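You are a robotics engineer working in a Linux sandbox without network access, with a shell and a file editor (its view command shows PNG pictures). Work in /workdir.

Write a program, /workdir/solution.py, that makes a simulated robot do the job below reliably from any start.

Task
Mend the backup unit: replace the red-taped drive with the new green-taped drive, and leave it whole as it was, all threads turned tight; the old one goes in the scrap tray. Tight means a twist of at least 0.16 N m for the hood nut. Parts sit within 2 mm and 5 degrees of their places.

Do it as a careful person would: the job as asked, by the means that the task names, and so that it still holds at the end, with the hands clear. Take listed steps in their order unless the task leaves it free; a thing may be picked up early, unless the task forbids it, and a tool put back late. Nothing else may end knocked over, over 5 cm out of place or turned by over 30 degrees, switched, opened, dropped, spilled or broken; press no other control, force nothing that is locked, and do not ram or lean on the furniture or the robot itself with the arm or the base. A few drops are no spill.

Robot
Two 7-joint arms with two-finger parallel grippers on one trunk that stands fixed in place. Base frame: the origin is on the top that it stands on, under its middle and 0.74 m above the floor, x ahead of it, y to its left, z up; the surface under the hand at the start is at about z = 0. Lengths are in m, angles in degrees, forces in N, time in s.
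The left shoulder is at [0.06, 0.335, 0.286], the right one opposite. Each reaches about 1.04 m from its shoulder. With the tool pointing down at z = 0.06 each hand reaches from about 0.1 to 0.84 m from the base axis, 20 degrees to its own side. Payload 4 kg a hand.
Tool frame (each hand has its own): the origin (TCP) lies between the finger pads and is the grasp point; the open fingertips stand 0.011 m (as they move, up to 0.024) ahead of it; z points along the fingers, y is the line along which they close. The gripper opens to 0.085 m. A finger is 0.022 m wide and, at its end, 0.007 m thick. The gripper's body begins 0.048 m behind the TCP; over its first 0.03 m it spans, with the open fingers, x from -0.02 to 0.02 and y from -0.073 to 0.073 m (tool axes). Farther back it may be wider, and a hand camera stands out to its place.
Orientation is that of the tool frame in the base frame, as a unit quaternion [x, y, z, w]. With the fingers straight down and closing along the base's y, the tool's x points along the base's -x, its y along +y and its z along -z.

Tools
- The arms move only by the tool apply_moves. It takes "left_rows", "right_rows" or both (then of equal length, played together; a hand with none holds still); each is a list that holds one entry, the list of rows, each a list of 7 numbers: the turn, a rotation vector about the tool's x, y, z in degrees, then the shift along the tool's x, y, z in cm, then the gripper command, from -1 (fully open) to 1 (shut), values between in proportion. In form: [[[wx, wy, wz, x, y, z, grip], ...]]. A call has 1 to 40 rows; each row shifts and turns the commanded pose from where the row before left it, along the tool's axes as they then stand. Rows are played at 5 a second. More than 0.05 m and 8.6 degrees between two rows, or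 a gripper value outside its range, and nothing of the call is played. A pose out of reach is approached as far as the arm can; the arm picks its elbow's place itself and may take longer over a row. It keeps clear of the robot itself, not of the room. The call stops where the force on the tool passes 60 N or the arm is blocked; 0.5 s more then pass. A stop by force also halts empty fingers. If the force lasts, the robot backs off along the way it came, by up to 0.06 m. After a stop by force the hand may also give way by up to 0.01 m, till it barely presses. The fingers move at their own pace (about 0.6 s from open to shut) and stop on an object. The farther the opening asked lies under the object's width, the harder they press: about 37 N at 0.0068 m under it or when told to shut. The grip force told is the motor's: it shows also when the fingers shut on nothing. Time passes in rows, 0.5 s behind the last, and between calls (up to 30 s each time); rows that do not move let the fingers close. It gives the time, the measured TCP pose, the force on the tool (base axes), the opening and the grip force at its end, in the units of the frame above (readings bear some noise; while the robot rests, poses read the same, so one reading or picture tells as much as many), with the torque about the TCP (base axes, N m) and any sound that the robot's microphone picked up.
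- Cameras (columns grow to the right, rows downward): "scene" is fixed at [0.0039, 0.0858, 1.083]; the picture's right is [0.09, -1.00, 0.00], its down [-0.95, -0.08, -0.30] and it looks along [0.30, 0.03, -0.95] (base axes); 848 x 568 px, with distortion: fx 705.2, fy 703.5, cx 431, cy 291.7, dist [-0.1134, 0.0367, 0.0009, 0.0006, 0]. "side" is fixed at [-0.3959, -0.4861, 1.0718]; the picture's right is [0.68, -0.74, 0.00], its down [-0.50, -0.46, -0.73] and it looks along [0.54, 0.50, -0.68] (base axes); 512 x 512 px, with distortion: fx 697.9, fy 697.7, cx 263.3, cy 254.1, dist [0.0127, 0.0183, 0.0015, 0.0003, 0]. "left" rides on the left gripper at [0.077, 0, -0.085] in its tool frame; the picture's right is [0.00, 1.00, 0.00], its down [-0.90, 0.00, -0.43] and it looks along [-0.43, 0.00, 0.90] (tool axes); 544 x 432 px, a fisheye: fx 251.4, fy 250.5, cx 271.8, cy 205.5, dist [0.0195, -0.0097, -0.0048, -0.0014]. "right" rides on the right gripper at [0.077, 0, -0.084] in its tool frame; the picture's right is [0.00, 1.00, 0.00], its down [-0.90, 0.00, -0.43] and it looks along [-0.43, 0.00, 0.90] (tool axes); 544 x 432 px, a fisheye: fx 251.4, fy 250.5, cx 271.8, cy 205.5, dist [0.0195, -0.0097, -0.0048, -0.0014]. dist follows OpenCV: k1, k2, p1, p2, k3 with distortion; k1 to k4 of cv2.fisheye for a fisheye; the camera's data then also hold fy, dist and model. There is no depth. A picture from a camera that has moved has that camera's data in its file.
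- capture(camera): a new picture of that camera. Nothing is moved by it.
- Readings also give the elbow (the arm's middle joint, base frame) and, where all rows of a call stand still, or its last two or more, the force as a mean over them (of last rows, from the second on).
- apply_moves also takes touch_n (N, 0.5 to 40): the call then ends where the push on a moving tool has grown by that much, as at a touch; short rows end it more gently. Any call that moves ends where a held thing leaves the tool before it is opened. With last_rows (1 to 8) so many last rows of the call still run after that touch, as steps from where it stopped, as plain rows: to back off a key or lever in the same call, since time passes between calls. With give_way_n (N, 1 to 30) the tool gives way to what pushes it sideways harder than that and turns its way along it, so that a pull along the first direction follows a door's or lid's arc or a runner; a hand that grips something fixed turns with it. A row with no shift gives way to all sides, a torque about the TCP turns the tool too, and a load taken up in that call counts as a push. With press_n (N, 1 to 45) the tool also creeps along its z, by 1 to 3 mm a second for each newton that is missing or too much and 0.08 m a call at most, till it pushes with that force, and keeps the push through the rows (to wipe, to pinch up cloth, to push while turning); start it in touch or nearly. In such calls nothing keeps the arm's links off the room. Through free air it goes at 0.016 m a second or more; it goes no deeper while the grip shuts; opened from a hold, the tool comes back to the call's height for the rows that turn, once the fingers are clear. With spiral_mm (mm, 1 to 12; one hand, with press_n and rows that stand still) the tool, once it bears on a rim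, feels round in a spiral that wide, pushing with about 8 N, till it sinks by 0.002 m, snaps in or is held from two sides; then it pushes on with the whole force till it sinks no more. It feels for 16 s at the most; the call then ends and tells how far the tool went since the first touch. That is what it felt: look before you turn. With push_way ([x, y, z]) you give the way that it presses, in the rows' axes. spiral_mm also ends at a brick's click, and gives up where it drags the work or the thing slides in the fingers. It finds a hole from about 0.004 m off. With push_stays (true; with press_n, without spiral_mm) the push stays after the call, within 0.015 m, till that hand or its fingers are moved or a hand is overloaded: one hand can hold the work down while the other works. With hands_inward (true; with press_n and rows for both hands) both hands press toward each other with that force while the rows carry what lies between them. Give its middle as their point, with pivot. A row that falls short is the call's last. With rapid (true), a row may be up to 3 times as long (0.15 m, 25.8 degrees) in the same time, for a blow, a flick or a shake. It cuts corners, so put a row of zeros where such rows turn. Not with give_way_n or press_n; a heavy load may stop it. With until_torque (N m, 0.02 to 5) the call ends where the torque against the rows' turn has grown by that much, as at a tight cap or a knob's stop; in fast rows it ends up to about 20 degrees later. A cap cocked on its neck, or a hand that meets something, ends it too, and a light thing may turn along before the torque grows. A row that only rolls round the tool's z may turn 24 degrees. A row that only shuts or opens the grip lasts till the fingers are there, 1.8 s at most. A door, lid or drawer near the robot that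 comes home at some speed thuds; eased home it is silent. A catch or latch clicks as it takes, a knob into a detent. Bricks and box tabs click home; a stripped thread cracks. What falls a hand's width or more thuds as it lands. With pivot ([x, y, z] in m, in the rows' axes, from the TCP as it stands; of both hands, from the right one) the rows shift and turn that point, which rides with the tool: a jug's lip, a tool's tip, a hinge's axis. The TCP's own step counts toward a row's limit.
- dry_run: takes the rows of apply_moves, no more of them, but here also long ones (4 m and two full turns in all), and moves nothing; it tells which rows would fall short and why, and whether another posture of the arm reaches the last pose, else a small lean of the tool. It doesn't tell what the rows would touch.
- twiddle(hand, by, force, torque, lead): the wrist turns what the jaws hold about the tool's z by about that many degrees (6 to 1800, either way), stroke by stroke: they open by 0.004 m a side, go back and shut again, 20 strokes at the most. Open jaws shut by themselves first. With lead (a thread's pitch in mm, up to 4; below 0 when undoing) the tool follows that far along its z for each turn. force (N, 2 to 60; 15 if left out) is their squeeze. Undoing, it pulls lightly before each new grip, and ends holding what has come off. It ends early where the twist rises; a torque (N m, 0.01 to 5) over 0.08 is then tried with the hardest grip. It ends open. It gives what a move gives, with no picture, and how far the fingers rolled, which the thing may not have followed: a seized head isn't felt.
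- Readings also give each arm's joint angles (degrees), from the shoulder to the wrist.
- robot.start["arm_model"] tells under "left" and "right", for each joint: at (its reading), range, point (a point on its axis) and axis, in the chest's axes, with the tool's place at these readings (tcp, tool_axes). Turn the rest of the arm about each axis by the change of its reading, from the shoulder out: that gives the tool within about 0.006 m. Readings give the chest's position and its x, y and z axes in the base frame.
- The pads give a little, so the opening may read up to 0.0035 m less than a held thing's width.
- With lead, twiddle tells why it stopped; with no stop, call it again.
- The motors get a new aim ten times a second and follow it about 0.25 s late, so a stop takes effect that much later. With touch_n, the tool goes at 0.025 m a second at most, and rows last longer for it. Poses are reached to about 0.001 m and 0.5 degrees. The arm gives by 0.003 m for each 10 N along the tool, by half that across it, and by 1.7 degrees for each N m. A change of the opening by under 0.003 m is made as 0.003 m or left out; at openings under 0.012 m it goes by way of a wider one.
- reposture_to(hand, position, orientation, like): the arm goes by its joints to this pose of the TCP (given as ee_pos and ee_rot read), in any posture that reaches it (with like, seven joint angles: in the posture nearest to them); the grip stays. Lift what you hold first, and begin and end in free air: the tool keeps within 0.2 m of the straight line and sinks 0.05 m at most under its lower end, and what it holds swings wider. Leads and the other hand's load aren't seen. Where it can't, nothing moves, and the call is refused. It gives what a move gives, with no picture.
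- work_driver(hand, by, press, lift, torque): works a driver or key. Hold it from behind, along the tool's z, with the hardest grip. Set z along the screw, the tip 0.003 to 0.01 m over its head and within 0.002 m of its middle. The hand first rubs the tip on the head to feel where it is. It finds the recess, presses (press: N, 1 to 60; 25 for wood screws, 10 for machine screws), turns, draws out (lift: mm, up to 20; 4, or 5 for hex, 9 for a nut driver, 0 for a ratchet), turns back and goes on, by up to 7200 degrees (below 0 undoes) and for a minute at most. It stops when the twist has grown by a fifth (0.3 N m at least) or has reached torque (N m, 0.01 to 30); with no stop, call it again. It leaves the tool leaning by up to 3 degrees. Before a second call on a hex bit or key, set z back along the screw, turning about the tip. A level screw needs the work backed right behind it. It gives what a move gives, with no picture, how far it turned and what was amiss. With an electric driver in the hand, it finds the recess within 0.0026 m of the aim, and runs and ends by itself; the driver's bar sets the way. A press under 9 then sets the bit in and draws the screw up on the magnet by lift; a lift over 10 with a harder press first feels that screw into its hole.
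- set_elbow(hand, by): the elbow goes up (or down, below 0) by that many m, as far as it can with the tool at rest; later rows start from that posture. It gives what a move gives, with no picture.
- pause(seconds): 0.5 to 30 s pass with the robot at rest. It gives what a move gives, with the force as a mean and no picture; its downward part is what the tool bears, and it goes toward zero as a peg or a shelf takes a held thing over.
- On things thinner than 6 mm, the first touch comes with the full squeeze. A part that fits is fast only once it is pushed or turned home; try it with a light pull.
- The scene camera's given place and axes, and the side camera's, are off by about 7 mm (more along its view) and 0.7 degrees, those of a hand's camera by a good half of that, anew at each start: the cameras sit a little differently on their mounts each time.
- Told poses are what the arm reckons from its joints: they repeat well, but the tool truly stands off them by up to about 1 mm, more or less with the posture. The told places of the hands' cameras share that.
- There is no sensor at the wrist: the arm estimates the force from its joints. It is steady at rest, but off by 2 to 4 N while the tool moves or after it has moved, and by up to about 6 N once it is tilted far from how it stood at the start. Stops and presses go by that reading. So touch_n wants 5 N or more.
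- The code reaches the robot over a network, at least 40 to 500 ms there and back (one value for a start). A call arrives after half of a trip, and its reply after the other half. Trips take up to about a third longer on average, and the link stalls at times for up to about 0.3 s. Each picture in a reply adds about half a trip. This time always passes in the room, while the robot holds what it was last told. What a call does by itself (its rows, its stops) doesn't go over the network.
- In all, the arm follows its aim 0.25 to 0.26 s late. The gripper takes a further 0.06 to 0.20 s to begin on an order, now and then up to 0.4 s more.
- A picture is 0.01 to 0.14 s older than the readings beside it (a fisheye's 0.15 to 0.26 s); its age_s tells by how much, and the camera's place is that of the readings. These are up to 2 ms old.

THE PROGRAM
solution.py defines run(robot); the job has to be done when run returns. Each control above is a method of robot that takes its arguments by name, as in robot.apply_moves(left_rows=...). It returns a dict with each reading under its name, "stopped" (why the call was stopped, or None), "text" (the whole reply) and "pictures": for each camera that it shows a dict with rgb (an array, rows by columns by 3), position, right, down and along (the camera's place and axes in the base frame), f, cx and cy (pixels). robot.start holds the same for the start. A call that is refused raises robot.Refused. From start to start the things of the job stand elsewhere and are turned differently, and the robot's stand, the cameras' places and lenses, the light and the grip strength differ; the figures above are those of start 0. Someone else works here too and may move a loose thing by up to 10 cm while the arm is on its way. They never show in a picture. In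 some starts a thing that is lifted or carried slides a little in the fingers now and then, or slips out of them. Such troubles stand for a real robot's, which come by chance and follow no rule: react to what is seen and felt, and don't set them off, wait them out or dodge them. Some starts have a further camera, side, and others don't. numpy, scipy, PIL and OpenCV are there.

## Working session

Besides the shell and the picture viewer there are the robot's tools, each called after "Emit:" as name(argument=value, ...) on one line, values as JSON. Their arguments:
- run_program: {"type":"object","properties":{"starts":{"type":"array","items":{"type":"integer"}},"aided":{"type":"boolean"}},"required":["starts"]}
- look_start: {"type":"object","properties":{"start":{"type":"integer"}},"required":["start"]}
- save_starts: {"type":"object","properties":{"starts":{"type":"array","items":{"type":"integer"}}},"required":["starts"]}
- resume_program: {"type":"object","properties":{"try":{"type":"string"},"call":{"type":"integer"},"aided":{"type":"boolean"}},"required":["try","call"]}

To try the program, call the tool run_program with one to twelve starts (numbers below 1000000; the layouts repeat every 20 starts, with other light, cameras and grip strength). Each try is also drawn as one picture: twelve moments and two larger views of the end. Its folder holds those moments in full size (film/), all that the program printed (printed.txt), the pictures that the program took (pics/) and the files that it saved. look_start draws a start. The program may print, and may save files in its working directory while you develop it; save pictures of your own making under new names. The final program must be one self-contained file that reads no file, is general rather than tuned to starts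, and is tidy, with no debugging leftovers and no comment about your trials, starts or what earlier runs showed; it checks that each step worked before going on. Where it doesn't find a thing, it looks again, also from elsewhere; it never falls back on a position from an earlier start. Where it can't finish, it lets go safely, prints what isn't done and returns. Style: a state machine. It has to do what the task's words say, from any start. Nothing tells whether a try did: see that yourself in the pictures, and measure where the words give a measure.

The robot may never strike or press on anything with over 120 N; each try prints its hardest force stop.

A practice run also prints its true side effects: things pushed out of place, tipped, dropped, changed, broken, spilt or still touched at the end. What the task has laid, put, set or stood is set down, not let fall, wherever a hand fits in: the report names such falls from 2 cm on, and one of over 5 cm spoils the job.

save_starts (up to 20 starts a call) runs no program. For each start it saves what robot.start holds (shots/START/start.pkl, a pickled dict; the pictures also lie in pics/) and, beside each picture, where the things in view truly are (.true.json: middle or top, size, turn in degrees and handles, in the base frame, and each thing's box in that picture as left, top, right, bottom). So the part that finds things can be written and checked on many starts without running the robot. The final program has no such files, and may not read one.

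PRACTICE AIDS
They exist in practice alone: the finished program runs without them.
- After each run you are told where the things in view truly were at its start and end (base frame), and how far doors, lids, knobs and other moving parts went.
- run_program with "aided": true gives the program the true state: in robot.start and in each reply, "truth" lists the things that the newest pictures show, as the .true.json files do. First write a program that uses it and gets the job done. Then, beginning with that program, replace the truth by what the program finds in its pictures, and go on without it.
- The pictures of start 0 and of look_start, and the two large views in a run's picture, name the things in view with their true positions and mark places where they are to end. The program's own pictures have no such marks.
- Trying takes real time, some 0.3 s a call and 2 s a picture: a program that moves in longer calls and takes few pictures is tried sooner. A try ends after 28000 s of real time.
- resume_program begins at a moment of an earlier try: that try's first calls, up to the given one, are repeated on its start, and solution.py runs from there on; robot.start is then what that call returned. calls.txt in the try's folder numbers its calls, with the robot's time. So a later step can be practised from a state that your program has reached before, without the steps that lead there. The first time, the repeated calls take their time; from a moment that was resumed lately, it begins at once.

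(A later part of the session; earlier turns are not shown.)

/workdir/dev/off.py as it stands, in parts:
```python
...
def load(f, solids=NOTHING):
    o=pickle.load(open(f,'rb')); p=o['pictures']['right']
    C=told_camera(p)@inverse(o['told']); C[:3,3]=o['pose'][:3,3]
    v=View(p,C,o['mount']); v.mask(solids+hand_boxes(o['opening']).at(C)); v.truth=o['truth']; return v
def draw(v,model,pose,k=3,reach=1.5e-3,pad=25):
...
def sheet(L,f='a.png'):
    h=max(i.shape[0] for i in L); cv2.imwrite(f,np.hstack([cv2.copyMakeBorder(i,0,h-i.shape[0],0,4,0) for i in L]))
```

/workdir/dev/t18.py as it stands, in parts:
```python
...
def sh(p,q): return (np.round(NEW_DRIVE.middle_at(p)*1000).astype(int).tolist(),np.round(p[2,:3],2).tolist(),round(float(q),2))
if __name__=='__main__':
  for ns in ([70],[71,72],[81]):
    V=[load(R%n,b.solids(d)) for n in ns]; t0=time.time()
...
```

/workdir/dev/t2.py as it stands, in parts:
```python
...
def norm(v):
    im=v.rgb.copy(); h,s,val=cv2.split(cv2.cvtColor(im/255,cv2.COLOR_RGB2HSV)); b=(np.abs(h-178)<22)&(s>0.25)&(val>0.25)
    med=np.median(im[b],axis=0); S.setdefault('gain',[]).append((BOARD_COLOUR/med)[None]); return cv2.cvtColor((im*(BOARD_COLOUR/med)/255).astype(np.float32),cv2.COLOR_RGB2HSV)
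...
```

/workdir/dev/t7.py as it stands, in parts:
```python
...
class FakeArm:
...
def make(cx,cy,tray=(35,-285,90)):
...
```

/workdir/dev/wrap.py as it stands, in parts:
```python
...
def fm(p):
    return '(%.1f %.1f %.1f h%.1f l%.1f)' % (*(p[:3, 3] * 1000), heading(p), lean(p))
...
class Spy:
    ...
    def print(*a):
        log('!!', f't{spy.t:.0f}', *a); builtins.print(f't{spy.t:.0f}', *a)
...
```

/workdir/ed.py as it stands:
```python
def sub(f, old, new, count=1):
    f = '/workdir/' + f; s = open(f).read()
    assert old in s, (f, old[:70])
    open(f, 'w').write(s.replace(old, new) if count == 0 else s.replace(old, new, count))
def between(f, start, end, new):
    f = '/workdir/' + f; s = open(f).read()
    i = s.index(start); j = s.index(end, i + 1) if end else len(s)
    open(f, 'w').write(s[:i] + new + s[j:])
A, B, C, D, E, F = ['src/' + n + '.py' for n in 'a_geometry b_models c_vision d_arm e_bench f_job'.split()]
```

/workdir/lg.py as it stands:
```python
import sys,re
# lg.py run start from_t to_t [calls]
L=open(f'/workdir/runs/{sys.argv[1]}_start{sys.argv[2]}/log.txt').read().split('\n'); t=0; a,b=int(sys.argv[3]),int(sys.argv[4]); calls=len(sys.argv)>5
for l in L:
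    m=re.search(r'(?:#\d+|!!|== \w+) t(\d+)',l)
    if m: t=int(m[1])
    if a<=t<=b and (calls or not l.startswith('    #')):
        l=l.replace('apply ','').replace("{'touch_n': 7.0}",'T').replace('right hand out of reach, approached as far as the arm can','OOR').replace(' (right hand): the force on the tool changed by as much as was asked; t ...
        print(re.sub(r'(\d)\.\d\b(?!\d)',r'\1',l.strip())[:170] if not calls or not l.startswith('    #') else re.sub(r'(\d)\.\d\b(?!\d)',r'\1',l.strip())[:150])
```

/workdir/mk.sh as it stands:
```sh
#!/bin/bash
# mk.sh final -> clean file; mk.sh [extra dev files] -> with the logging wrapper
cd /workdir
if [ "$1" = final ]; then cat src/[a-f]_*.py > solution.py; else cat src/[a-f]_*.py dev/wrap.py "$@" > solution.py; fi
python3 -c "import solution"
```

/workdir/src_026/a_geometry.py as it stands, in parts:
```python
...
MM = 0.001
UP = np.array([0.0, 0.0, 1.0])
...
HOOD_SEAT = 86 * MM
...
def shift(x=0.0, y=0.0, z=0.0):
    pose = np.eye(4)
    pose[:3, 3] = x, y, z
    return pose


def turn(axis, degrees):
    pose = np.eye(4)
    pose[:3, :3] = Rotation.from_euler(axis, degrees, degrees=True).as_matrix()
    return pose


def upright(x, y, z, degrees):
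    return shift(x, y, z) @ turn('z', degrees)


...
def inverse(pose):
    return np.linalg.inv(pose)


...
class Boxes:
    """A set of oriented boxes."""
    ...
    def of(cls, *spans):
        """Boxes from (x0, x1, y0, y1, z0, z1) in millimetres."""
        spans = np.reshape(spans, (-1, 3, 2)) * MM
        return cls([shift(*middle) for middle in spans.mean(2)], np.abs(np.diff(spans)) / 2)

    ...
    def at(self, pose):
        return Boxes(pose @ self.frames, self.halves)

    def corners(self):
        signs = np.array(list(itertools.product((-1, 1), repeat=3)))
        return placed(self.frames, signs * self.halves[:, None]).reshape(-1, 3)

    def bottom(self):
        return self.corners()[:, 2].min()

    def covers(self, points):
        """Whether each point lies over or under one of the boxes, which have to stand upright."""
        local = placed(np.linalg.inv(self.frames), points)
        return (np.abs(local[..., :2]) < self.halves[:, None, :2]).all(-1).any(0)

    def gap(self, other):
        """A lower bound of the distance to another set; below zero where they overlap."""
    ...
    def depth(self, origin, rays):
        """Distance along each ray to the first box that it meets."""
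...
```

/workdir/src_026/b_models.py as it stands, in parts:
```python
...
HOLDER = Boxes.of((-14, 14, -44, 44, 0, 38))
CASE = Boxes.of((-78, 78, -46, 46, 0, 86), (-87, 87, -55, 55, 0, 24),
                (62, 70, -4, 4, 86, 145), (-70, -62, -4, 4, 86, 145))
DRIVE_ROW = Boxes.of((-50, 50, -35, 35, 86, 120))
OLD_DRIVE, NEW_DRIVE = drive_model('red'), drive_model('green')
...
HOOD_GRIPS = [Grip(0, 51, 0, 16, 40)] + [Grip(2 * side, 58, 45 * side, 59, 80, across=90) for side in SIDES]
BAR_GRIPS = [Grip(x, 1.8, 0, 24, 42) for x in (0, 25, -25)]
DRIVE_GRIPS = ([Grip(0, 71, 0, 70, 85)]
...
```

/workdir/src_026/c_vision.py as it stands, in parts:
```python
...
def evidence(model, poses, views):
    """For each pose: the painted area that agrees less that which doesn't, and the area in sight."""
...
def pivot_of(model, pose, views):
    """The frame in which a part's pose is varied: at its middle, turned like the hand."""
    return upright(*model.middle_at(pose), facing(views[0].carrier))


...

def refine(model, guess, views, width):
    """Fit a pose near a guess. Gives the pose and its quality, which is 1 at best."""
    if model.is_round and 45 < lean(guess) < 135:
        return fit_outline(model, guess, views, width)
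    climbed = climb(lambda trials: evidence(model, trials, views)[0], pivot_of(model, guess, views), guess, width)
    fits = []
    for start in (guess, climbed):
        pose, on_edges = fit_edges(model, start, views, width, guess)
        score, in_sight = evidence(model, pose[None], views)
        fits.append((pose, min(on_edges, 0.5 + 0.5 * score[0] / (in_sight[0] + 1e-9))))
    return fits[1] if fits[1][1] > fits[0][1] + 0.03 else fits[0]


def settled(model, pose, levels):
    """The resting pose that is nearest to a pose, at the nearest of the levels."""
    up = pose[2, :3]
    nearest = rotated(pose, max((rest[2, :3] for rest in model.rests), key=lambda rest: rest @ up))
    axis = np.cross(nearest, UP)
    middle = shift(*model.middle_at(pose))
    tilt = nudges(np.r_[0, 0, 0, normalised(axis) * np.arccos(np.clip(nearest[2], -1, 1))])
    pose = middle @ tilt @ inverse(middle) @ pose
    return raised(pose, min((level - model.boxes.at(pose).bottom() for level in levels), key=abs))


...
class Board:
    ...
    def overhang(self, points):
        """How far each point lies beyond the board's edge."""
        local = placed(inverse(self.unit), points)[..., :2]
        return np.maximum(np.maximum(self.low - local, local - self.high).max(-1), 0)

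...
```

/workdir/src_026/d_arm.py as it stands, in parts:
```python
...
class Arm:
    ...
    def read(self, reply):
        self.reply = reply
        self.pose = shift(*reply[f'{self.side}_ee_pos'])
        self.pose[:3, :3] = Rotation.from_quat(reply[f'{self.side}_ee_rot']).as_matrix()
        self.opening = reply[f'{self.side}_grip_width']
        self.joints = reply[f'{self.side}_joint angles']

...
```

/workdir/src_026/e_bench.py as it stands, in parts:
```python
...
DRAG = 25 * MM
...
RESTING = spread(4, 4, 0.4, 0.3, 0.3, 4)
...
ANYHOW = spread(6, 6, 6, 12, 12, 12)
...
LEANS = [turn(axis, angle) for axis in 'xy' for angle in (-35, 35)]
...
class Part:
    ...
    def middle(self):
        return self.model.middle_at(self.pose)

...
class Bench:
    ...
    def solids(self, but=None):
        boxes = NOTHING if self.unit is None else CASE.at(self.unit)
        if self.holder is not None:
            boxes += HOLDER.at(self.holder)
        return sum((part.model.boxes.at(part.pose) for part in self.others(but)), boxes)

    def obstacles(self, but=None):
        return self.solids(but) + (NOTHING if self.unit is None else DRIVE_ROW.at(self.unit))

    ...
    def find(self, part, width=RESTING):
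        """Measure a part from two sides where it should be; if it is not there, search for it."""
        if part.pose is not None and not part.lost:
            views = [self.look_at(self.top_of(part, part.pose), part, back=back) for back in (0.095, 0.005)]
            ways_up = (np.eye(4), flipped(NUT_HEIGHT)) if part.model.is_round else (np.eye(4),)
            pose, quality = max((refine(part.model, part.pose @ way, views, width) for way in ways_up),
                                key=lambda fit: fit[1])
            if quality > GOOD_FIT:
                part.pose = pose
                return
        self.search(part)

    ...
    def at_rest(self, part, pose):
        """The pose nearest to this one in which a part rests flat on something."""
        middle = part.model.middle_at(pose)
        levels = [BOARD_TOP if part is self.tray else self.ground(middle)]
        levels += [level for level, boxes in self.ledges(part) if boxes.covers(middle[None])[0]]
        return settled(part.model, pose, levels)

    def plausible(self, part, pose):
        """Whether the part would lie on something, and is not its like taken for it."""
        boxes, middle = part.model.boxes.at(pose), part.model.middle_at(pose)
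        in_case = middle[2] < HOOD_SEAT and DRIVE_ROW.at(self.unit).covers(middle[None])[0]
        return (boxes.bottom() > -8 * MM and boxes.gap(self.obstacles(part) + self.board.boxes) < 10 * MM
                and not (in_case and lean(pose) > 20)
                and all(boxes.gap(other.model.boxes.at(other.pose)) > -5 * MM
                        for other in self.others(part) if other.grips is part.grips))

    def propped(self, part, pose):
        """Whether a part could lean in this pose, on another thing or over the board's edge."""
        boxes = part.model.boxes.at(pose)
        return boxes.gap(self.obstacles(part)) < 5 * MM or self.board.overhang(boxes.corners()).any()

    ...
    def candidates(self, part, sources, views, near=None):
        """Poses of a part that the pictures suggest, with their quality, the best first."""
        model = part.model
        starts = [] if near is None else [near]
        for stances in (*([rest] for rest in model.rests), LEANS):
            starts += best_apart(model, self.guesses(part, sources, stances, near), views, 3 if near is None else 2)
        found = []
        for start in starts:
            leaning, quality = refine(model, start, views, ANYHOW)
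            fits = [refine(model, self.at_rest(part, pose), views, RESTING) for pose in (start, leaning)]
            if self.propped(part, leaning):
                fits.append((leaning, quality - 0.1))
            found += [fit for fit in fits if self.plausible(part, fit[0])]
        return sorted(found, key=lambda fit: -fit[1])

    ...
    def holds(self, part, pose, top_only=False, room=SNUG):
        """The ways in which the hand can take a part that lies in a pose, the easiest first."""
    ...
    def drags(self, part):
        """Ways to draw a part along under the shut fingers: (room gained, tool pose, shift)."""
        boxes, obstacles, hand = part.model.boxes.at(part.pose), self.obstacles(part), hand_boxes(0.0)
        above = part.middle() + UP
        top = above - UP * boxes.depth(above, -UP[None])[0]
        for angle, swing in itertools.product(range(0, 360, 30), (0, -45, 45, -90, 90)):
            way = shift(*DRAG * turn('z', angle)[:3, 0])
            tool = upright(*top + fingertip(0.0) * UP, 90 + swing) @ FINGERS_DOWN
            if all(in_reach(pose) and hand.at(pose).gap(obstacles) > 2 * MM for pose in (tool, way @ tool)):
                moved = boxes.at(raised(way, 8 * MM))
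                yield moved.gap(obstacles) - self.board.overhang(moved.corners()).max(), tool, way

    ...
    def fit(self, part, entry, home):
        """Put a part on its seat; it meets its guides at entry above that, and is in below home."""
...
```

View /workdir/a.png

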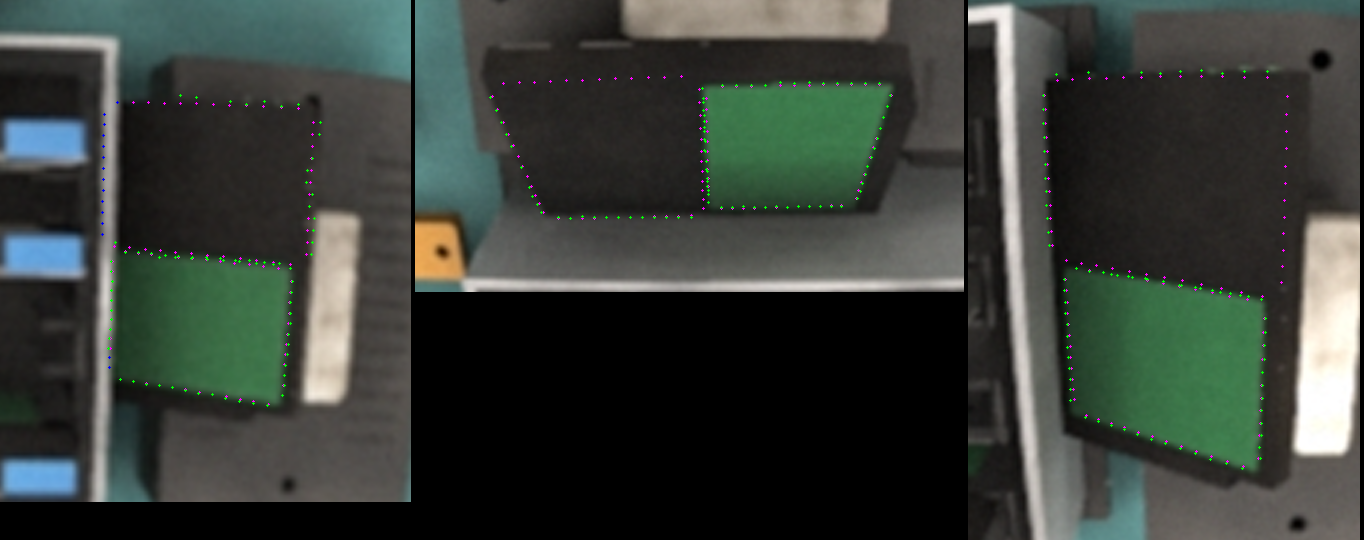

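```bash
cd /workdir && cat > e6.py <<'EOF'
from ed import *
sub(B,"""CASE = Boxes.of((-78, 78, -46, 46, 0, 86), (-87, 87, -55, 55, 0, 24),
                (62, 70, -4, 4, 86, 145), (-70, -62, -4, 4, 86, 145))""",
"""CASE_BODY = Boxes.of((-78, 78, -46, 46, 0, 86))
CASE = CASE_BODY + Boxes.of((-87, 87, -55, 55, 0, 24), (62, 70, -4, 4, 86, 145), (-70, -62, -4, 4, 86, 145))""")
sub(B,"for x in (0, 25, -25)]","for x in (0, 25, -25, 48, -48)]")
sub(E,"""middle[2] < HOOD_SEAT and DRIVE_ROW.at(self.unit).covers(middle[None])[0]
        return (boxes.bottom() > -8 * MM and boxes.gap(self.obstacles(part) + self.board.boxes) < 10 * MM
""","""middle[2] < HOOD_SEAT and CASE_BODY.at(self.unit).covers(middle[None])[0]
        over_ground = boxes.gap(self.board.boxes)
        return (over_ground > -6 * MM and min(over_ground, boxes.gap(self.obstacles(part))) < 10 * MM
""")
sub(E,"""        for stances in (*([rest] for rest in model.rests), LEANS):
""","""        leaning = [tilt @ rest for tilt in LEANS for rest in (np.eye(4), *model.sides)]
        for stances in (*([rest] for rest in model.rests), leaning):
""")
sub(E,"""            leaning, quality = refine(model, start, views, ANYHOW)
            fits = [refine(model, self.at_rest(part, pose), views, RESTING) for pose in (start, leaning)]
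            if self.propped(part, leaning):
                fits.append((leaning, quality - 0.1))
""","""            free, quality = refine(model, start, views, ANYHOW)
            fits = [refine(model, self.at_rest(part, pose), views, RESTING) for pose in (start, free)]
            if self.propped(part, free):
                fits.append((free, quality - 0.1))
""")
between(E,"        above = part.middle() + UP","            way = shift(*DRAG","""        longest = np.argmax(boxes.halves[0])
        along = boxes.frames[0, :3, longest] * boxes.halves[0, longest]
        aboves = [part.middle() + share * along + UP for share in (0, -0.5, 0.5)]
        for above, angle, swing in itertools.product(aboves, range(0, 360, 30), (0, -45, 45, -90, 90)):
            top = above - UP * boxes.depth(above, -UP[None])[0]
""")
sub(E,"""                yield moved.gap(obstacles) - self.board.overhang(moved.corners()).max(), tool, way""",
"""                room = moved.gap(obstacles) - self.board.overhang(moved.corners()).max()
                yield room - np.linalg.norm((top - part.middle())[:2]), tool, way""")
EOF
python3 e6.py && cat > dev/t19.py <<'EOF'
exec(open('/workdir/dev/t18.py').read().split("if __name__=='__main__':\n  for ns")[0])
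FakeArm.can_reach=lambda s,t: True
for ns in ([70],[71,72]):
    V=[load(R%n,b.solids(d)) for n in ns]; t0=time.time()
    F=b.candidates(d,V,V,near=None if len(ns)==1 else P); print(ns,[sh(*f) for f in F[:3]],time.time()-t0); P=F[0][0]
d.pose=P; print([d.grips.index(h.grip) for h in b.holds(d,P)]); D=sorted(b.drags(d),key=lambda o:-o[0]); print(len(D),[(round(g,3),fm(t),w[:2,3]*1000) for g,t,w in D[:2]])
job=make(.29,.1); b=job.bench; b.hood.pose=upright(.414,.097,.008,90); b.nuts[0].pose=upright(.446,-.016,.008,0); b.nuts[1].pose=upright(.316,.204,.008,0); d=b.bar; d.lost=True
R='runs/026_start131/p%03d.pkl'
for ns in ([47],[48,49]):
    V=[load(R%n,b.solids(d)) for n in ns]; t0=time.time()
    F=b.candidates(d,V,V,near=None if len(ns)==1 else P); print(ns,[(fm(p),round(float(q),2)) for p,q in F[:3]],time.time()-t0); P=F[0][0]
d.pose=P; print([d.grips.index(h.grip) for h in b.holds(d,P)]); D=sorted(b.drags(d),key=lambda o:-o[0]); print(len(D),[(round(g,3),fm(t),w[:2,3]*1000) for g,t,w in D[:2]])
EOF
python3 dev/t19.py
```

```text
  find p43 hood q=0.75 (404.6 100.9 7.5 h-89.6 l0.2) err=(-0.3 -0.2 -0.5) true yaw -90.0 tilt 0

[70] [([367, 111, 60], [1.0, -0.0, -0.0], 0.62), ([368, 111, 60], [1.0, -0.0, -0.0], 0.62), ([367, 111, 60], [1.0, -0.0, -0.0], 0.61)] 3.074164390563965
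[71, 72] [([369, 113, 76], [0.84, 0.53, 0.09], 0.35), ([344, 111, 43], [0.0, -1.0, 0.0], 0.3), ([369, 111, 66], [0.89, 0.45, 0.06], 0.29)] 3.75791597366333
[]
101 [(np.float64(0.003), '(369.2 113.2 105.4 h90.0 l180.0)', array([ 12.5 , -21.65])), (np.float64(0.003), '(369.2 113.2 105.4 h45.0 l180.0)', array([ 12.5 , -21.65]))]
[47] [('(200.4 272.8 7.8 h-50.0 l0.1)', 0.86), ('(200.4 272.8 7.8 h-50.0 l0.1)', 0.85), ('(197.9 270.2 14.3 h131.5 l29.0)', 0.77)] 0.8061387538909912
[48, 49] [('(200.9 274.5 6.4 h-49.0 l8.6)', 0.8), ('(200.9 274.4 6.3 h-49.0 l8.5)', 0.8), ('(205.9 279.5 20.9 h-49.3 l100.7)', 0.23)] 0.7764639854431152
[]
43 [(np.float64(-0.041), '(224.0 246.9 43.0 h90.0 l180.0)', array([12.5 , 21.65])), (np.float64(-0.041), '(224.0 246.9 43.0 h45.0 l180.0)', array([12.5 , 21.65]))]
```

```bash
cd /workdir && cat > e7.py <<'EOF'
from ed import *
sub(E,"""            free, quality = refine(model, start, views, ANYHOW)
""","""            free, _ = refine(model, start, views, ANYHOW)
""")
sub(E,"""                fits.append((free, quality - 0.1))
""","""                free, quality = refine(model, free, views, ANYHOW)
                fits.append((free, quality - 0.1))
""")
sub(E,"room = moved.gap(obstacles) - self","room = min(moved.gap(obstacles), DRAG) - self")
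EOF
python3 e7.py && python3 dev/t19.py | cut -c1-250
```

```text
  find p43 hood q=0.75 (404.6 100.9 7.5 h-89.6 l0.2) err=(-0.3 -0.2 -0.5) true yaw -90.0 tilt 0

[70] [([367, 111, 60], [1.0, -0.0, -0.0], 0.62), ([368, 111, 60], [1.0, -0.0, -0.0], 0.62), ([367, 111, 60], [1.0, -0.0, -0.0], 0.61)] 3.476966381072998
[71, 72] [([369, 110, 64], [0.88, 0.48, 0.05], 0.37), ([369, 113, 75], [0.84, 0.53, 0.09], 0.37), ([344, 111, 43], [0.0, -1.0, 0.0], 0.3)] 4.7901670932769775
[]
76 [(np.float64(-0.001), '(369.2 110.2 93.7 h90.0 l180.0)', array([ -0., -25.])), (np.float64(-0.001), '(369.2 110.2 93.7 h45.0 l180.0)', array([ -0., -25.]))]
[47] [('(200.4 272.8 7.8 h-50.0 l0.1)', 0.86), ('(200.4 272.8 7.8 h-50.0 l0.1)', 0.85), ('(198.0 270.3 13.7 h131.5 l27.3)', 0.79)] 1.0755982398986816
[48, 49] [('(200.9 274.5 6.4 h-49.0 l8.8)', 0.8), ('(200.9 274.5 6.3 h-49.0 l8.8)', 0.8), ('(205.9 279.4 20.7 h-49.3 l100.9)', 0.23)] 1.1026499271392822
[]
43 [(np.float64(-0.051), '(224.0 246.9 43.0 h90.0 l180.0)', array([25.,  0.])), (np.float64(-0.051), '(224.0 246.9 43.0 h45.0 l180.0)', array([25.,  0.]))]
```

```bash
cd /workdir && cat > e8.py <<'EOF'
from ed import *
sub(E,"""            free, _ = refine(model, start, views, ANYHOW)
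""","""            free, quality = refine(model, start, views, ANYHOW)
""")
sub(E,"""                free, quality = refine(model, free, views, ANYHOW)
""","""                if near is not None and 0.25 < quality < 0.7:
                    free, quality = refine_tilt(model, free, views, ANYHOW)
""")
sub(C,'''def settled(model''','''def refine_tilt(model, guess, views, width):
    """The best of several fits that begin at different tilts."""
    pivot = pivot_of(model, guess, views)
    starts = [pivot @ turn(axis, angle) @ inverse(pivot) @ guess for axis in 'xy' for angle in (-10, 10)]
    return max((refine(model, start, views, width) for start in (guess, *starts)), key=quality_of)


def settled(model''')
sub(C,'''def refine(model, guess''','''def quality_of(fit):
    return fit[1]


def refine(model, guess''')
sub(E,"""            pose, quality = max((refine(part.model, part.pose @ way, views, width) for way in ways_up),
                                key=lambda fit: fit[1])
""","""            pose, quality = max((refine(part.model, part.pose @ way, views, width) for way in ways_up), key=quality_of)
""")
sub(E,"return sorted(found, key=lambda fit: -fit[1])","return sorted(found, key=quality_of, reverse=True)")
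EOF
python3 e8.py && python3 dev/t19.py | cut -c1-250; cat > dev/t20.py <<'EOF'
exec(open('/workdir/dev/t18.py').read().split("if __name__=='__main__':\n  for ns")[0])
V=[load(R%n,b.solids(d)) for n in (71,72)]
L=[]
for roll in (-25,0):
    G=shift(.367,.113,.067)@turn('y',roll)@turn('z',90)@turn('y',90)@turn('z',180)@shift(z=-.05)
    p,q=refine(NEW_DRIVE,G,V,ANYHOW); print(roll,sh(p,q),evidence(NEW_DRIVE,p[None],V)); L.append(p)
    print(sh(*refine_tilt(NEW_DRIVE,p,V,ANYHOW)))
sheet([draw(v,NEW_DRIVE,L[1],k=3) for v in V])
EOF
python3 dev/t20.py
```

```text
  find p43 hood q=0.75 (404.6 100.9 7.5 h-89.6 l0.2) err=(-0.3 -0.2 -0.5) true yaw -90.0 tilt 0

[70] [([367, 111, 60], [1.0, -0.0, -0.0], 0.62), ([368, 111, 60], [1.0, -0.0, -0.0], 0.62), ([367, 111, 60], [1.0, -0.0, -0.0], 0.61)] 3.1611006259918213
[71, 72] [([367, 111, 66], [0.81, 0.58, 0.03], 0.59), ([367, 111, 67], [0.81, 0.58, 0.03], 0.54), ([370, 109, 83], [0.09, -0.99, -0.07], 0.35)] 6.187107563018799
[]
77 [(np.float64(-0.001), '(367.1 111.2 96.3 h90.0 l180.0)', array([ 0., 25.])), (np.float64(-0.001), '(367.1 111.2 96.3 h45.0 l180.0)', array([ 0., 25.]))]
[47] [('(200.4 272.8 7.8 h-50.0 l0.1)', 0.86), ('(200.4 272.8 7.8 h-50.0 l0.1)', 0.85), ('(197.9 270.2 14.3 h131.5 l29.0)', 0.77)] 0.9002807140350342
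[48, 49] [('(200.9 274.5 6.4 h-49.0 l8.6)', 0.8), ('(200.9 274.4 6.3 h-49.0 l8.5)', 0.8), ('(205.8 279.4 20.5 h-49.3 l101.3)', 0.23)] 1.2051353454589844
[]
43 [(np.float64(-0.051), '(224.0 246.9 43.0 h90.0 l180.0)', array([25.,  0.])), (np.float64(-0.051), '(224.0 246.9 43.0 h45.0 l180.0)', array([25.,  0.]))]
  find p43 hood q=0.75 (404.6 100.9 7.5 h-89.6 l0.2) err=(-0.3 -0.2 -0.5) true yaw -90.0 tilt 0

-25 ([369, 112, 70], [0.85, 0.53, 0.01], 0.47) (array([0.01]), array([0.01]))
([367, 111, 66], [0.81, 0.58, 0.03], 0.7)
0 ([369, 111, 67], [0.87, 0.49, 0.03], 0.36) (array([0.01]), array([0.01]))
([367, 111, 66], [0.81, 0.58, 0.03], 0.7)
```

```bash
cd /workdir && ./mk.sh dev/drops.py
```

```text
(no output)
```

Emit:
run_program(starts=[130,131,132,133,134,135], aided=true)

```text
start 130: the program ran to its end; ended at 1710 s after 567 calls; force stops 0; side effects: none; picture: runs/027_start130/film.png
truly, at the start (base frame, m): black hood middle [0.29, 0.1, 0.123], turned -90.0 degrees; green-taped drive middle [0.325, -0.05, 0.058], turned -90.0 degrees; hood nut middle [0.29, 0.166, 0.141], turned -90.0 degrees; hood nut middle [0.29, 0.034, 0.141], turned -90.0 degrees; scrap top [0.325, -0.185, 0.012], turned -90.0 degrees; drive leaflet middle [0.623, 0.215, 0.133], turned -86.0 degrees; scrap tray middle [0.325, -0.185, 0.026], turned -90.0 degrees; backup unit case middle [0.29, 0.1, 0.077], turned -90.0 degrees; rumpled work t-shirt middle [0.592, -0.107, 0.044], its own corners (two of the hem, then the upper outer ends) [[0.498, -0.115, 0.003], [0.602, -0.089, 0.002], [0.511, -0.236, 0.012], [0.523, -0.048, 0.001]], the middle of its top edge [0.702, -0.139, 0.005], 12% lying open; teal work board middle [0.345, 0.1, 0.019],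 turned -90.0 degrees
truly, at the end (base frame, m): clamp bar middle [0.294, 0.28, 0.013], turned -90.0 degrees; black hood middle [0.398, 0.101, 0.045], turned -90.0 degrees; blue-taped drive middle [0.29, 0.144, 0.07], turned -90.0 degrees; blue-taped drive middle [0.29, 0.114, 0.07], turned -90.0 degrees; blue-taped drive middle [0.29, 0.054, 0.07], turned -90.0 degrees; green-taped drive middle [0.483, 0.112, 0.013], turned -165.0 degrees; hood nut middle [0.35, 0.232, 0.016], turned -93.0 degrees; hood nut middle [0.438, -0.008, 0.016], turned -93.0 degrees; red-taped drive middle [0.324, -0.195, 0.017], turned 72.0 degrees; scrap top [0.325, -0.186, 0.012], turned -90.0 degrees; drive leaflet middle [0.623, 0.215, 0.133], turned -86.0 degrees; teal work board middle [0.345, 0.099, 0.019], turned -90.0 degrees; backup unit case middle [0.29, 0.099, 0.077], turned -90.0 degrees; rumpled work t-shirt middle [0.592, -0.107, 0.044], its own corners (two of the hem, then the upper outer ends) [[0.498, -0.115, 0.003], [0.602, -0.089, 0.002], [0.511, -0.236, 0.012], [0.523, -0.048, 0.001]], the middle of its top edge [0.702, -0.139, 0.005], 12% lying open; scrap tray middle [0.325, -0.186, 0.026], turned -90.0 degrees
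t630 remove hood: DROPPED
t782 fit new drive: DROPPED
t937 fit new drive: the green-taped drive cannot be taken the right way
t1064 fit new drive: the green-taped drive cannot be taken the right way
t1197 fit new drive: the green-taped drive cannot be taken the right way
t1329 fit new drive: the green-taped drive cannot be taken the right way
t1452 fit new drive: the green-taped drive cannot be taken the right way
t1578 fit new drive: the green-taped drive cannot be taken the right way
t1704 fit new drive: the green-taped drive cannot be taken the right way
t1710 Not done: fit new drive, fit bar, fit hood, fit left nut, fit right nut, check result

start 131: the program ran to its end; ended at 1124 s after 411 calls; force stops 0; side effects: none; picture: runs/027_start131/film.png
truly, at the start (base frame, m): black hood middle [0.29, 0.1, 0.123], turned -90.0 degrees; green-taped drive middle [0.325, -0.05, 0.058], turned -90.0 degrees; hood nut middle [0.29, 0.166, 0.141], turned -90.0 degrees; hood nut middle [0.29, 0.034, 0.141], turned -90.0 degrees; scrap top [0.325, -0.185, 0.012], turned -90.0 degrees; backup unit case middle [0.29, 0.1, 0.077], turned -90.0 degrees; scrap tray middle [0.325, -0.185, 0.026], turned -90.0 degrees; teal work board middle [0.345, 0.1, 0.019], turned -90.0 degrees; rumpled work t-shirt middle [0.592, -0.107, 0.044], its own corners (two of the hem, then the upper outer ends) [[0.498, -0.115, 0.003], [0.602, -0.089, 0.002], [0.511, -0.236, 0.012], [0.523, -0.048, 0.001]], the middle of its top edge [0.702, -0.139, 0.005], 12% lying open; drive leaflet middle [0.605, 0.337, 0.133], turned -88.0 degrees
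truly, at the end (base frame, m): black hood middle [0.29, 0.101, 0.123], turned -90.0 degrees; green-taped drive middle [0.29, 0.085, 0.07], turned -90.0 degrees; hood nut middle [0.307, 0.23, 0.016], turned -71.0 degrees; hood nut middle [0.43, -0.007, 0.016], turned -91.0 degrees; red-taped drive middle [0.325, -0.195, 0.017], turned 70.0 degrees; scrap top [0.325, -0.185, 0.012], turned -90.0 degrees; backup unit case middle [0.29, 0.1, 0.077], turned -90.0 degrees; teal work board middle [0.345, 0.1, 0.019], turned -90.0 degrees; drive leaflet middle [0.605, 0.337, 0.133], turned -88.0 degrees
t954 fit left nut: DROPPED
t1032 fit left nut: the fingers met something on their way to the left hood nut
t1047 fit left nut: the fingers met something on their way to the left hood nut
t1061 fit left nut: the fingers met something on their way to the left hood nut
t1076 fit left nut: the fingers met something on their way to the left hood nut
t1090 fit left nut: the fingers met something on their way to the left hood nut
t1105 fit left nut: the fingers met something on their way to the left hood nut
t1120 fit left nut: the fingers met something on their way to the left hood nut
t1123 Not done: fit left nut, fit right nut, check result

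start 132: the program ran to its end; ended at 1814 s after 545 calls; force stops 0; side effects: none; picture: runs/027_start132/film.png
truly, at the start (base frame, m): black hood middle [0.24, 0.15, 0.123], turned -90.0 degrees; green-taped drive middle [0.275, 0.0, 0.058], turned -90.0 degrees; hood nut middle [0.24, 0.216, 0.141], turned -90.0 degrees; hood nut middle [0.24, 0.084, 0.141], turned -90.0 degrees; scrap top [0.275, -0.135, 0.012], turned -90.0 degrees; rumpled work t-shirt middle [0.542, -0.057, 0.044], its own corners (two of the hem, then the upper outer ends) [[0.448, -0.065, 0.003], [0.552, -0.039, 0.002], [0.461, -0.186, 0.012], [0.473, 0.002, 0.001]], the middle of its top edge [0.652, -0.089, 0.005], 12% lying open; scrap tray middle [0.275, -0.135, 0.026], turned -90.0 degrees; backup unit case middle [0.24, 0.15, 0.077], turned -90.0 degrees; drive leaflet middle [0.572, 0.268, 0.133], turned -88.0 degrees; teal work board middle [0.295, 0.15, 0.019], turned -90.0 degrees
truly, at the end (base frame, m): clamp bar middle [0.397, -0.029, 0.013], turned -90.0 degrees; black hood middle [0.364, 0.147, 0.045], turned -90.0 degrees; blue-taped drive middle [0.24, 0.195, 0.07], turned -90.0 degrees; blue-taped drive middle [0.24, 0.165, 0.07], turned -90.0 degrees; blue-taped drive middle [0.24, 0.105, 0.07], turned -90.0 degrees; green-taped drive middle [0.275, -0.044, 0.047], turned -90.0 degrees; hood nut middle [0.3, 0.283, 0.016], turned -93.0 degrees; hood nut middle [0.21, 0.024, 0.016], turned -43.0 degrees; red-taped drive middle [0.275, -0.123, 0.017], turned -83.0 degrees; scrap top [0.276, -0.134, 0.012], turned -90.0 degrees; scrap tray middle [0.276, -0.134, 0.026], turned -90.0 degrees; backup unit case middle [0.24, 0.15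, 0.077], turned -90.0 degrees; teal work board middle [0.295, 0.15, 0.019], turned -90.0 degrees; rumpled work t-shirt middle [0.542, -0.057, 0.044], its own corners (two of the hem, then the upper outer ends) [[0.448, -0.065, 0.003], [0.552, -0.039, 0.002], [0.461, -0.186, 0.012], [0.473, 0.002, 0.001]], the middle of its top edge [0.652, -0.089, 0.005], 12% lying open
t318 remove right nut: DROPPED
t779 fit new drive: DROPPED
t943 fit new drive: the green-taped drive cannot be taken the right way
t1089 fit new drive: the green-taped drive cannot be taken the right way
t1233 fit new drive: the green-taped drive cannot be taken the right way
t1373 fit new drive: the green-taped drive cannot be taken the right way
t1515 fit new drive: the green-taped drive cannot be taken the right way
t1660 fit new drive: the green-taped drive cannot be taken the right way
t1806 fit new drive: the green-taped drive cannot be taken the right way
t1814 Not done: fit new drive, fit bar, fit hood, fit left nut, fit right nut, check result

start 133: the program ran to its end; ended at 1680 s after 456 calls; force stops 0; side effects: none; picture: runs/027_start133/film.png
truly, at the start (base frame, m): black hood middle [0.29, 0.2, 0.123], turned -90.0 degrees; green-taped drive middle [0.325, 0.05, 0.058], turned -90.0 degrees; hood nut middle [0.29, 0.266, 0.141], turned -90.0 degrees; hood nut middle [0.29, 0.134, 0.141], turned -90.0 degrees; scrap top [0.325, -0.085, 0.012], turned -90.0 degrees; scrap tray middle [0.325, -0.085, 0.026], turned -90.0 degrees; backup unit case middle [0.29, 0.2, 0.077], turned -90.0 degrees; teal work board middle [0.345, 0.2, 0.019], turned -90.0 degrees; rumpled work t-shirt middle [0.592, -0.007, 0.044], its own corners (two of the hem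, then the upper outer ends) [[0.498, -0.015, 0.003], [0.602, 0.011, 0.002], [0.511, -0.136, 0.012], [0.523, 0.052, 0.001]], the middle of its top edge [0.702, -0.039, 0.005], 12% lying open; drive leaflet middle [0.63, 0.403, 0.133], turned -91.0 degrees
truly, at the end (base frame, m): clamp bar middle [0.29, 0.201, 0.125], turned -90.0 degrees; black hood middle [0.483, 0.209, 0.04], turned -89.0 degrees; blue-taped drive middle [0.29, 0.245, 0.07], turned -90.0 degrees; blue-taped drive middle [0.29, 0.215, 0.07], turned -90.0 degrees; blue-taped drive middle [0.29, 0.155, 0.07], turned -90.0 degrees; green-taped drive middle [0.325, 0.05, 0.058], turned -90.0 degrees; hood nut middle [0.231, -0.052, 0.016], turned -37.0 degrees; hood nut middle [0.274, 0.098, 0.016], turned 2.0 degrees; red-taped drive middle [0.29, 0.185, 0.07], turned -90.0 degrees; scrap top [0.325, -0.085, 0.012], turned -90.0 degrees; backup unit case middle [0.29, 0.2, 0.077], turned -90.0 degrees; teal work board middle [0.345, 0.2, 0.019], turned -90.0 degrees
t324 remove right nut: DROPPED
t611 remove left nut: DROPPED
t696 remove hood: DROPPED
t828 recover: the hood is not to be found
t981 recover: the hood is not to be found
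t1135 recover: the hood is not to be found
t1270 recover: the hood is not to be found
t1406 recover: the hood is not to be found
t1535 recover: the hood is not to be found
t1675 recover: the hood is not to be found
t1680 Not done: remove hood, remove bar, scrap old drive, fit new drive, fit bar, fit hood, fit left nut, fit right nut, check result

start 134: the program ran to its end; ended at 1142 s after 340 calls; force stops 0; side effects: bu failed was dropped, not set down; picture: runs/027_start134/film.png
truly, at the start (base frame, m): black hood middle [0.24, 0.05, 0.123], turned -90.0 degrees; green-taped drive middle [0.275, -0.1, 0.058], turned -90.0 degrees; hood nut middle [0.24, 0.116, 0.141], turned -90.0 degrees; hood nut middle [0.24, -0.016, 0.141], turned -90.0 degrees; scrap top [0.275, -0.235, 0.012], turned -90.0 degrees; drive leaflet middle [0.582, 0.214, 0.133], turned -89.0 degrees; backup unit case middle [0.24, 0.05, 0.077], turned -90.0 degrees; teal work board middle [0.295, 0.05, 0.019], turned -90.0 degrees; scrap tray middle [0.275, -0.235, 0.026], turned -90.0 degrees; rumpled work t-shirt middle [0.542, -0.157, 0.044], its own corners (two of the hem, then the upper outer ends) [[0.448, -0.165, 0.003], [0.552, -0.139, 0.002], [0.461, -0.286, 0.012], [0.473, -0.098, 0.001]], the middle of its top edge [0.652, -0.189, 0.005], 12% lying open
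truly, at the end (base frame, m): clamp bar middle [0.204, 0.23, 0.013], turned -90.0 degrees; black hood middle [0.319, 0.312, 0.045], turned -162.0 degrees; blue-taped drive middle [0.24, 0.095, 0.07], turned -90.0 degrees; blue-taped drive middle [0.24, 0.065, 0.07], turned -90.0 degrees; blue-taped drive middle [0.24, 0.005, 0.07], turned -90.0 degrees; green-taped drive middle [0.275, -0.101, 0.058], turned -90.0 degrees; hood nut middle [0.332, 0.182, 0.016], turned 52.0 degrees; hood nut middle [0.334, -0.041, 0.016], turned -11.0 degrees; red-taped drive middle [0.247, -0.079, 0.058], turned -86.0 degrees; scrap top [0.275, -0.235, 0.012], turned -90.0 degrees; scrap tray middle [0.275, -0.235, 0.026], turned -90.0 degrees; backup unit case middle [0.24, 0.05, 0.077], turned -90.0 degrees; teal work board middle [0.295, 0.05, 0.019], turned -90.0 degrees; rumpled work t-shirt middle [0.542, -0.157, 0.044], its own corners (two of the hem, then the upper outer ends) [[0.448, -0.165, 0.003], [0.552, -0.139, 0.002], [0.461, -0.286, 0.012], [0.473, -0.098, 0.001]], the middle of its top edge [0.652, -0.189, 0.005], 12% lying open
t328 remove right nut: DROPPED
t614 remove left nut: DROPPED
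t766 remove hood: DROPPED
t885 scrap old drive: DROPPED
t934 scrap old drive: there is no way to move the red-taped drive
t968 scrap old drive: there is no way to move the red-taped drive
t1001 scrap old drive: there is no way to move the red-taped drive
t1035 scrap old drive: there is no way to move the red-taped drive
t1068 scrap old drive: there is no way to move the red-taped drive
t1101 scrap old drive: there is no way to move the red-taped drive
t1134 scrap old drive: there is no way to move the red-taped drive
t1142 Not done: scrap old drive, fit new drive, fit bar, fit hood, fit left nut, fit right nut, check result

start 135: the program ran to its end; ended at 1138 s after 470 calls; force stops 0; side effects: none; picture: runs/027_start135/film.png
truly, at the start (base frame, m): black hood middle [0.24, 0.1, 0.123], turned -90.0 degrees; green-taped drive middle [0.275, -0.05, 0.058], turned -90.0 degrees; hood nut middle [0.24, 0.166, 0.141], turned -90.0 degrees; hood nut middle [0.24, 0.034, 0.141], turned -90.0 degrees; scrap top [0.275, -0.185, 0.012], turned -90.0 degrees; drive leaflet middle [0.565, 0.214, 0.133], turned -86.0 degrees; rumpled work t-shirt middle [0.542, -0.107, 0.044], its own corners (two of the hem, then the upper outer ends) [[0.448, -0.115, 0.003], [0.552, -0.089, 0.002], [0.461, -0.236, 0.012], [0.473, -0.048, 0.001]], the middle of its top edge [0.652, -0.139, 0.005], 12% lying open; backup unit case middle [0.24, 0.1, 0.077], turned -90.0 degrees; scrap tray middle [0.275, -0.185, 0.026], turned -90.0 degrees; teal work board middle [0.295, 0.1, 0.019], turned -90.0 degrees
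truly, at the end (base frame, m): black hood middle [0.24, 0.101, 0.123], turned -90.0 degrees; green-taped drive middle [0.24, 0.085, 0.07], turned -90.0 degrees; hood nut middle [0.24, 0.166, 0.146], turned -112.0 degrees; hood nut middle [0.282, 0.002, 0.016], turned -34.0 degrees; red-taped drive middle [0.274, -0.175, 0.017], turned 114.0 degrees; scrap top [0.275, -0.185, 0.012], turned -90.0 degrees; backup unit case middle [0.24, 0.1, 0.077], turned -90.0 degrees; teal work board middle [0.295, 0.1, 0.019], turned -90.0 degrees; scrap tray middle [0.275, -0.185, 0.026], turned -90.0 degrees; rumpled work t-shirt middle [0.542, -0.107, 0.044], its own corners (two of the hem, then the upper outer ends) [[0.448, -0.115, 0.003], [0.552, -0.089, 0.002], [0.461, -0.236, 0.012], [0.473, -0.048, 0.001]], the middle of its top edge [0.652, -0.139, 0.005], 12% lying open; drive leaflet middle [0.565, 0.214, 0.133], turned -86.0 degrees
t311 remove right nut: DROPPED
t649 remove bar: DROPPED
t690 remove bar: the retaining bar does not stand aside
t719 remove bar: the retaining bar does not stand aside
t748 remove bar: the retaining bar does not stand aside
t778 remove bar: the retaining bar does not stand aside
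t808 remove bar: the retaining bar does not stand aside
t1088 fit right nut: there is no way to move the right hood nut
t1094 fit right nut: there is no way to move the right hood nut
t1101 fit right nut: there is no way to move the right hood nut
t1108 fit right nut: there is no way to move the right hood nut
t1115 fit right nut: there is no way to move the right hood nut
t1122 fit right nut: there is no way to move the right hood nut
t1129 fit right nut: there is no way to move the right hood nut
t1135 fit right nut: there is no way to move the right hood nut
t1138 Not done: fit right nut, check result
```

```bash
cd /workdir && f(){ python3 lg.py 027 $1 $2 $3 | grep -v -E "^(cands|SEARCH|== RECOVER|there)" | cut -c1-135; echo; }; f 130 780 940; f 131 950 1050; f 132 776 945; f 134 883 940;  f 135 645 722; f 135 1050 1090; python3 lg.py 027 133 694 760 | cut -c1-140 | head -14
```

```text
DROP green (288 83 257 h90 l179)
!! t782 fit new drive: DROPPED
searched p72 green (453 119 62 h-1 l114) err=(-1 -0 -0) true yaw 179 tilt 116
== FIT_NEW_DRIVE t798 #225
find p74 green q=0.78 (453 118 62 h-1 l114) err=(-1 -1 -0) true yaw 179 tilt 116
DRAG green
searched p77 green (449 97 57 h-2 l109) err=(-1 -1 0) true yaw -180 tilt 111
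find p77 green q=0.06 (449 97 57 h-2 l109) err=(-1 -1 0) true yaw -180 tilt 111
DRAG green
searched p80 green (483 61 10 h-91 l85) err=(0 -1 1) true yaw -162 tilt 90
find p80 green q=0.50 (483 61 10 h-91 l85) err=(0 -1 1) true yaw -162 tilt 90
DRAG green
searched p83 green (483 61 10 h-80 l85) err=(0 -1 1) true yaw -165 tilt 90
find p83 green q=0.50 (483 61 10 h-80 l85) err=(0 -1 1) true yaw -165 tilt 90
DRAG green
searched p86 green (482 61 11 h-83 l86) err=(0 -1 1) true yaw -165 tilt 90
find p86 green q=0.00 (482 61 11 h-83 l86) err=(0 -1 1) true yaw -165 tilt 90
!! t937 fit new drive: the green cannot be taken the right way

DROP left hood nut (312 188 191 h90 l179)
!! t954 fit left nut: DROPPED
searched p97 left hood nut (299 230 18 h-53 l90) err=(-0 0 0) true yaw -95 tilt 90
== FIT_LEFT_NUT t975 #330
find p99 left hood nut q=0.82 (299 230 18 h91 l90) err=(0 -0 0) true yaw -95 tilt 90
DRAG left hood nut
searched p102 left hood nut (307 230 7 h-144 l0) err=(0 -0 -0) true yaw -71 tilt 0
find p102 left hood nut q=1.00 (307 230 7 h-144 l0) err=(0 -0 -0) true yaw -71 tilt 0
take left hood nut 0 (307 230 34 h96 l180)
!! t1032 fit left nut: the fingers met something on their way to the left hood nut
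== FIT_LEFT_NUT t1033 #350
find p105 left hood nut q=0.99 (307 230 7 h-144 l0) err=(0 0 -0) true yaw -71 tilt 0
take left hood nut 0 (307 230 33 h81 l180)
!! t1047 fit left nut: the fingers met something on their way to the left hood nut
== FIT_LEFT_NUT t1048 #360

DROP green (264 33 257 h90 l179)
!! t779 fit new drive: DROPPED
searched p71 green (273 4 39 h84 l82) err=(-0 1 -1) true yaw -91 tilt 84
== FIT_NEW_DRIVE t795 #229
find p73 green q=0.72 (273 4 39 h84 l82) err=(-0 1 -0) true yaw -91 tilt 84
DRAG green
searched p76 green (273 6 38 h80 l82) err=(-1 0 -1) true yaw -90 tilt 84
find p76 green q=0.57 (273 6 38 h80 l82) err=(-1 0 -1) true yaw -90 tilt 84
DRAG green
searched p79 green (273 6 38 h86 l81) err=(-0 1 -0) true yaw -90 tilt 84
find p79 green q=0.57 (273 6 38 h86 l81) err=(-0 1 -0) true yaw -90 tilt 84
DRAG green
searched p82 green (273 6 38 h90 l81) err=(-1 1 -0) true yaw -90 tilt 84
find p82 green q=0.56 (273 6 38 h90 l81) err=(-1 1 -0) true yaw -90 tilt 84
DRAG green
searched p85 green (273 6 37 h88 l81) err=(-1 1 -2) true yaw -90 tilt 84
find p85 green q=0.57 (273 6 37 h88 l81) err=(-1 1 -2) true yaw -90 tilt 84
!! t943 fit new drive: the green cannot be taken the right way

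DROP red (257 -110 258 h90 l169)
!! t885 scrap old drive: DROPPED
searched p70 red (248 -92 7 h94 l0) err=(1 -13 -0) true yaw -86 tilt 15
== SCRAP_OLD_DRIVE t901 #234
find p72 scrap tray q=0.90 (274 -235 7 h90 l0) err=(-1 -0 -1) true yaw -90 tilt 0
searched p77 red (248 -92 7 h94 l0) err=(1 -13 -0) true yaw -86 tilt 15
find p77 red q=0.39 (248 -92 7 h94 l0) err=(1 -13 -0) true yaw -86 tilt 15
DRAG red
!! t934 scrap old drive: there is no way to move the red

DROP retaining bar (287 244 189 h90 l179)
!! t649 remove bar: DROPPED
searched p49 retaining bar (224 249 7 h-24 l0) err=(-0 0 -0) true yaw 155 tilt 180
== REMOVE_BAR t662 #157
find p51 retaining bar q=0.99 (225 249 7 h-24 l0) err=(-0 0 -0) true yaw 155 tilt 180
DRAG retaining bar
searched p54 retaining bar (224 249 7 h155 l0) err=(-0 0 -0) true yaw 155 tilt 180
find p54 retaining bar q=0.99 (224 249 7 h155 l0) err=(-0 0 -0) true yaw 155 tilt 180
!! t690 remove bar: the retaining bar does not stand aside
== REMOVE_BAR t692 #173
find p56 retaining bar q=0.99 (225 249 7 h155 l0) err=(0 0 -0) true yaw 155 tilt 180
DRAG retaining bar
searched p59 retaining bar (225 249 7 h-24 l0) err=(0 0 -0) true yaw 155 tilt 180
find p59 retaining bar q=0.99 (225 249 7 h-24 l0) err=(0 0 -0) true yaw 155 tilt 180
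!! t719 remove bar: the retaining bar does not stand aside
== REMOVE_BAR t721 #189

gauge p129 q=0.84 in hand (-0 0 -28 h0 l1) (239 166 163 h90 l1) err=(0 -2 -3) true yaw -112 tilt 1
gauge p130 q=0.97 in hand (-0 -0 -27 h0 l2) (239 166 142 h90 l1) err=(0 -2 -2) true yaw -112 tilt 2
gauge p131 q=0.97 in hand (-0 -0 -27 h0 l4) (240 163 135 h90 l2) err=(0 -2 -3) true yaw -112 tilt 0
find p133 left hood nut q=0.86 (239 165 137 h90 l2) err=(-0 -0 -0) true yaw -112 tilt 0
find p135 left hood nut q=0.85 (239 166 138 h90 l0) err=(-0 0 0) true yaw -112 tilt 0
== FIT_RIGHT_NUT t1082 #429
find p137 right hood nut q=1.00 (281 1 7 h-179 l0) err=(-0 -0 -0) true yaw -34 tilt 180
DRAG right hood nut
!! t1088 fit right nut: there is no way to move the right hood nut
== FIT_RIGHT_NUT t1089 #434

DROP hood (383 195 245 h89 l179)
!! t696 remove hood: DROPPED
== RECOVER t696 #153
SEARCH p46 hood q=0.80
cands p47 [((337 205 8 h-89 l0), 0.22), ((337 205 8 h-89 l0), 0.21), ((339 204 8 h-90 l2), 0.16)]
cands p48 [((526 735 -0 h89 l0), 0.24), ((489 243 43 h87 l56), 0), ((532 736 9 h90 l6), 0.19)]
cands p49 [((462 237 64 h97 l55), 0.17), ((246 190 7 h101 l0), 0), ((246 190 7 h101 l0), 0.09)]
cands p50 [((179 406 34 h62 l34), 0.22), ((124 434 0 h62 l0), 0.13), ((124 434 0 h62 l0), 0.12)]
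cands p51 [((475 213 77 h87 l62), 0.25), ((506 212 53 h-89 l90), 0.19), ((481 230 47 h90 l55), 0.18)]
cands p52 [((292 174 8 h103 l0), 0.17), ((251 182 8 h102 l0), 0.16), ((242 181 8 h102 l0), 0.15)]
cands p53 [((305 214 8 h65 l0), 0), ((305 214 8 h65 l0), 0), ((87 307 -0 h-40 l0), 0.08)]
cands p54 [((404 -337 -0 h91 l0), 0.22), ((404 -337 -0 h91 l0), 0.22), ((140 -261 0 h-16 l0), 0.14)]
cands p55 [((129 -369 41 h143 l20), 0.14), ((85 416 -0 h-20 l0), 0), ((85 419 0 h-29 l0), 0.05)]
```

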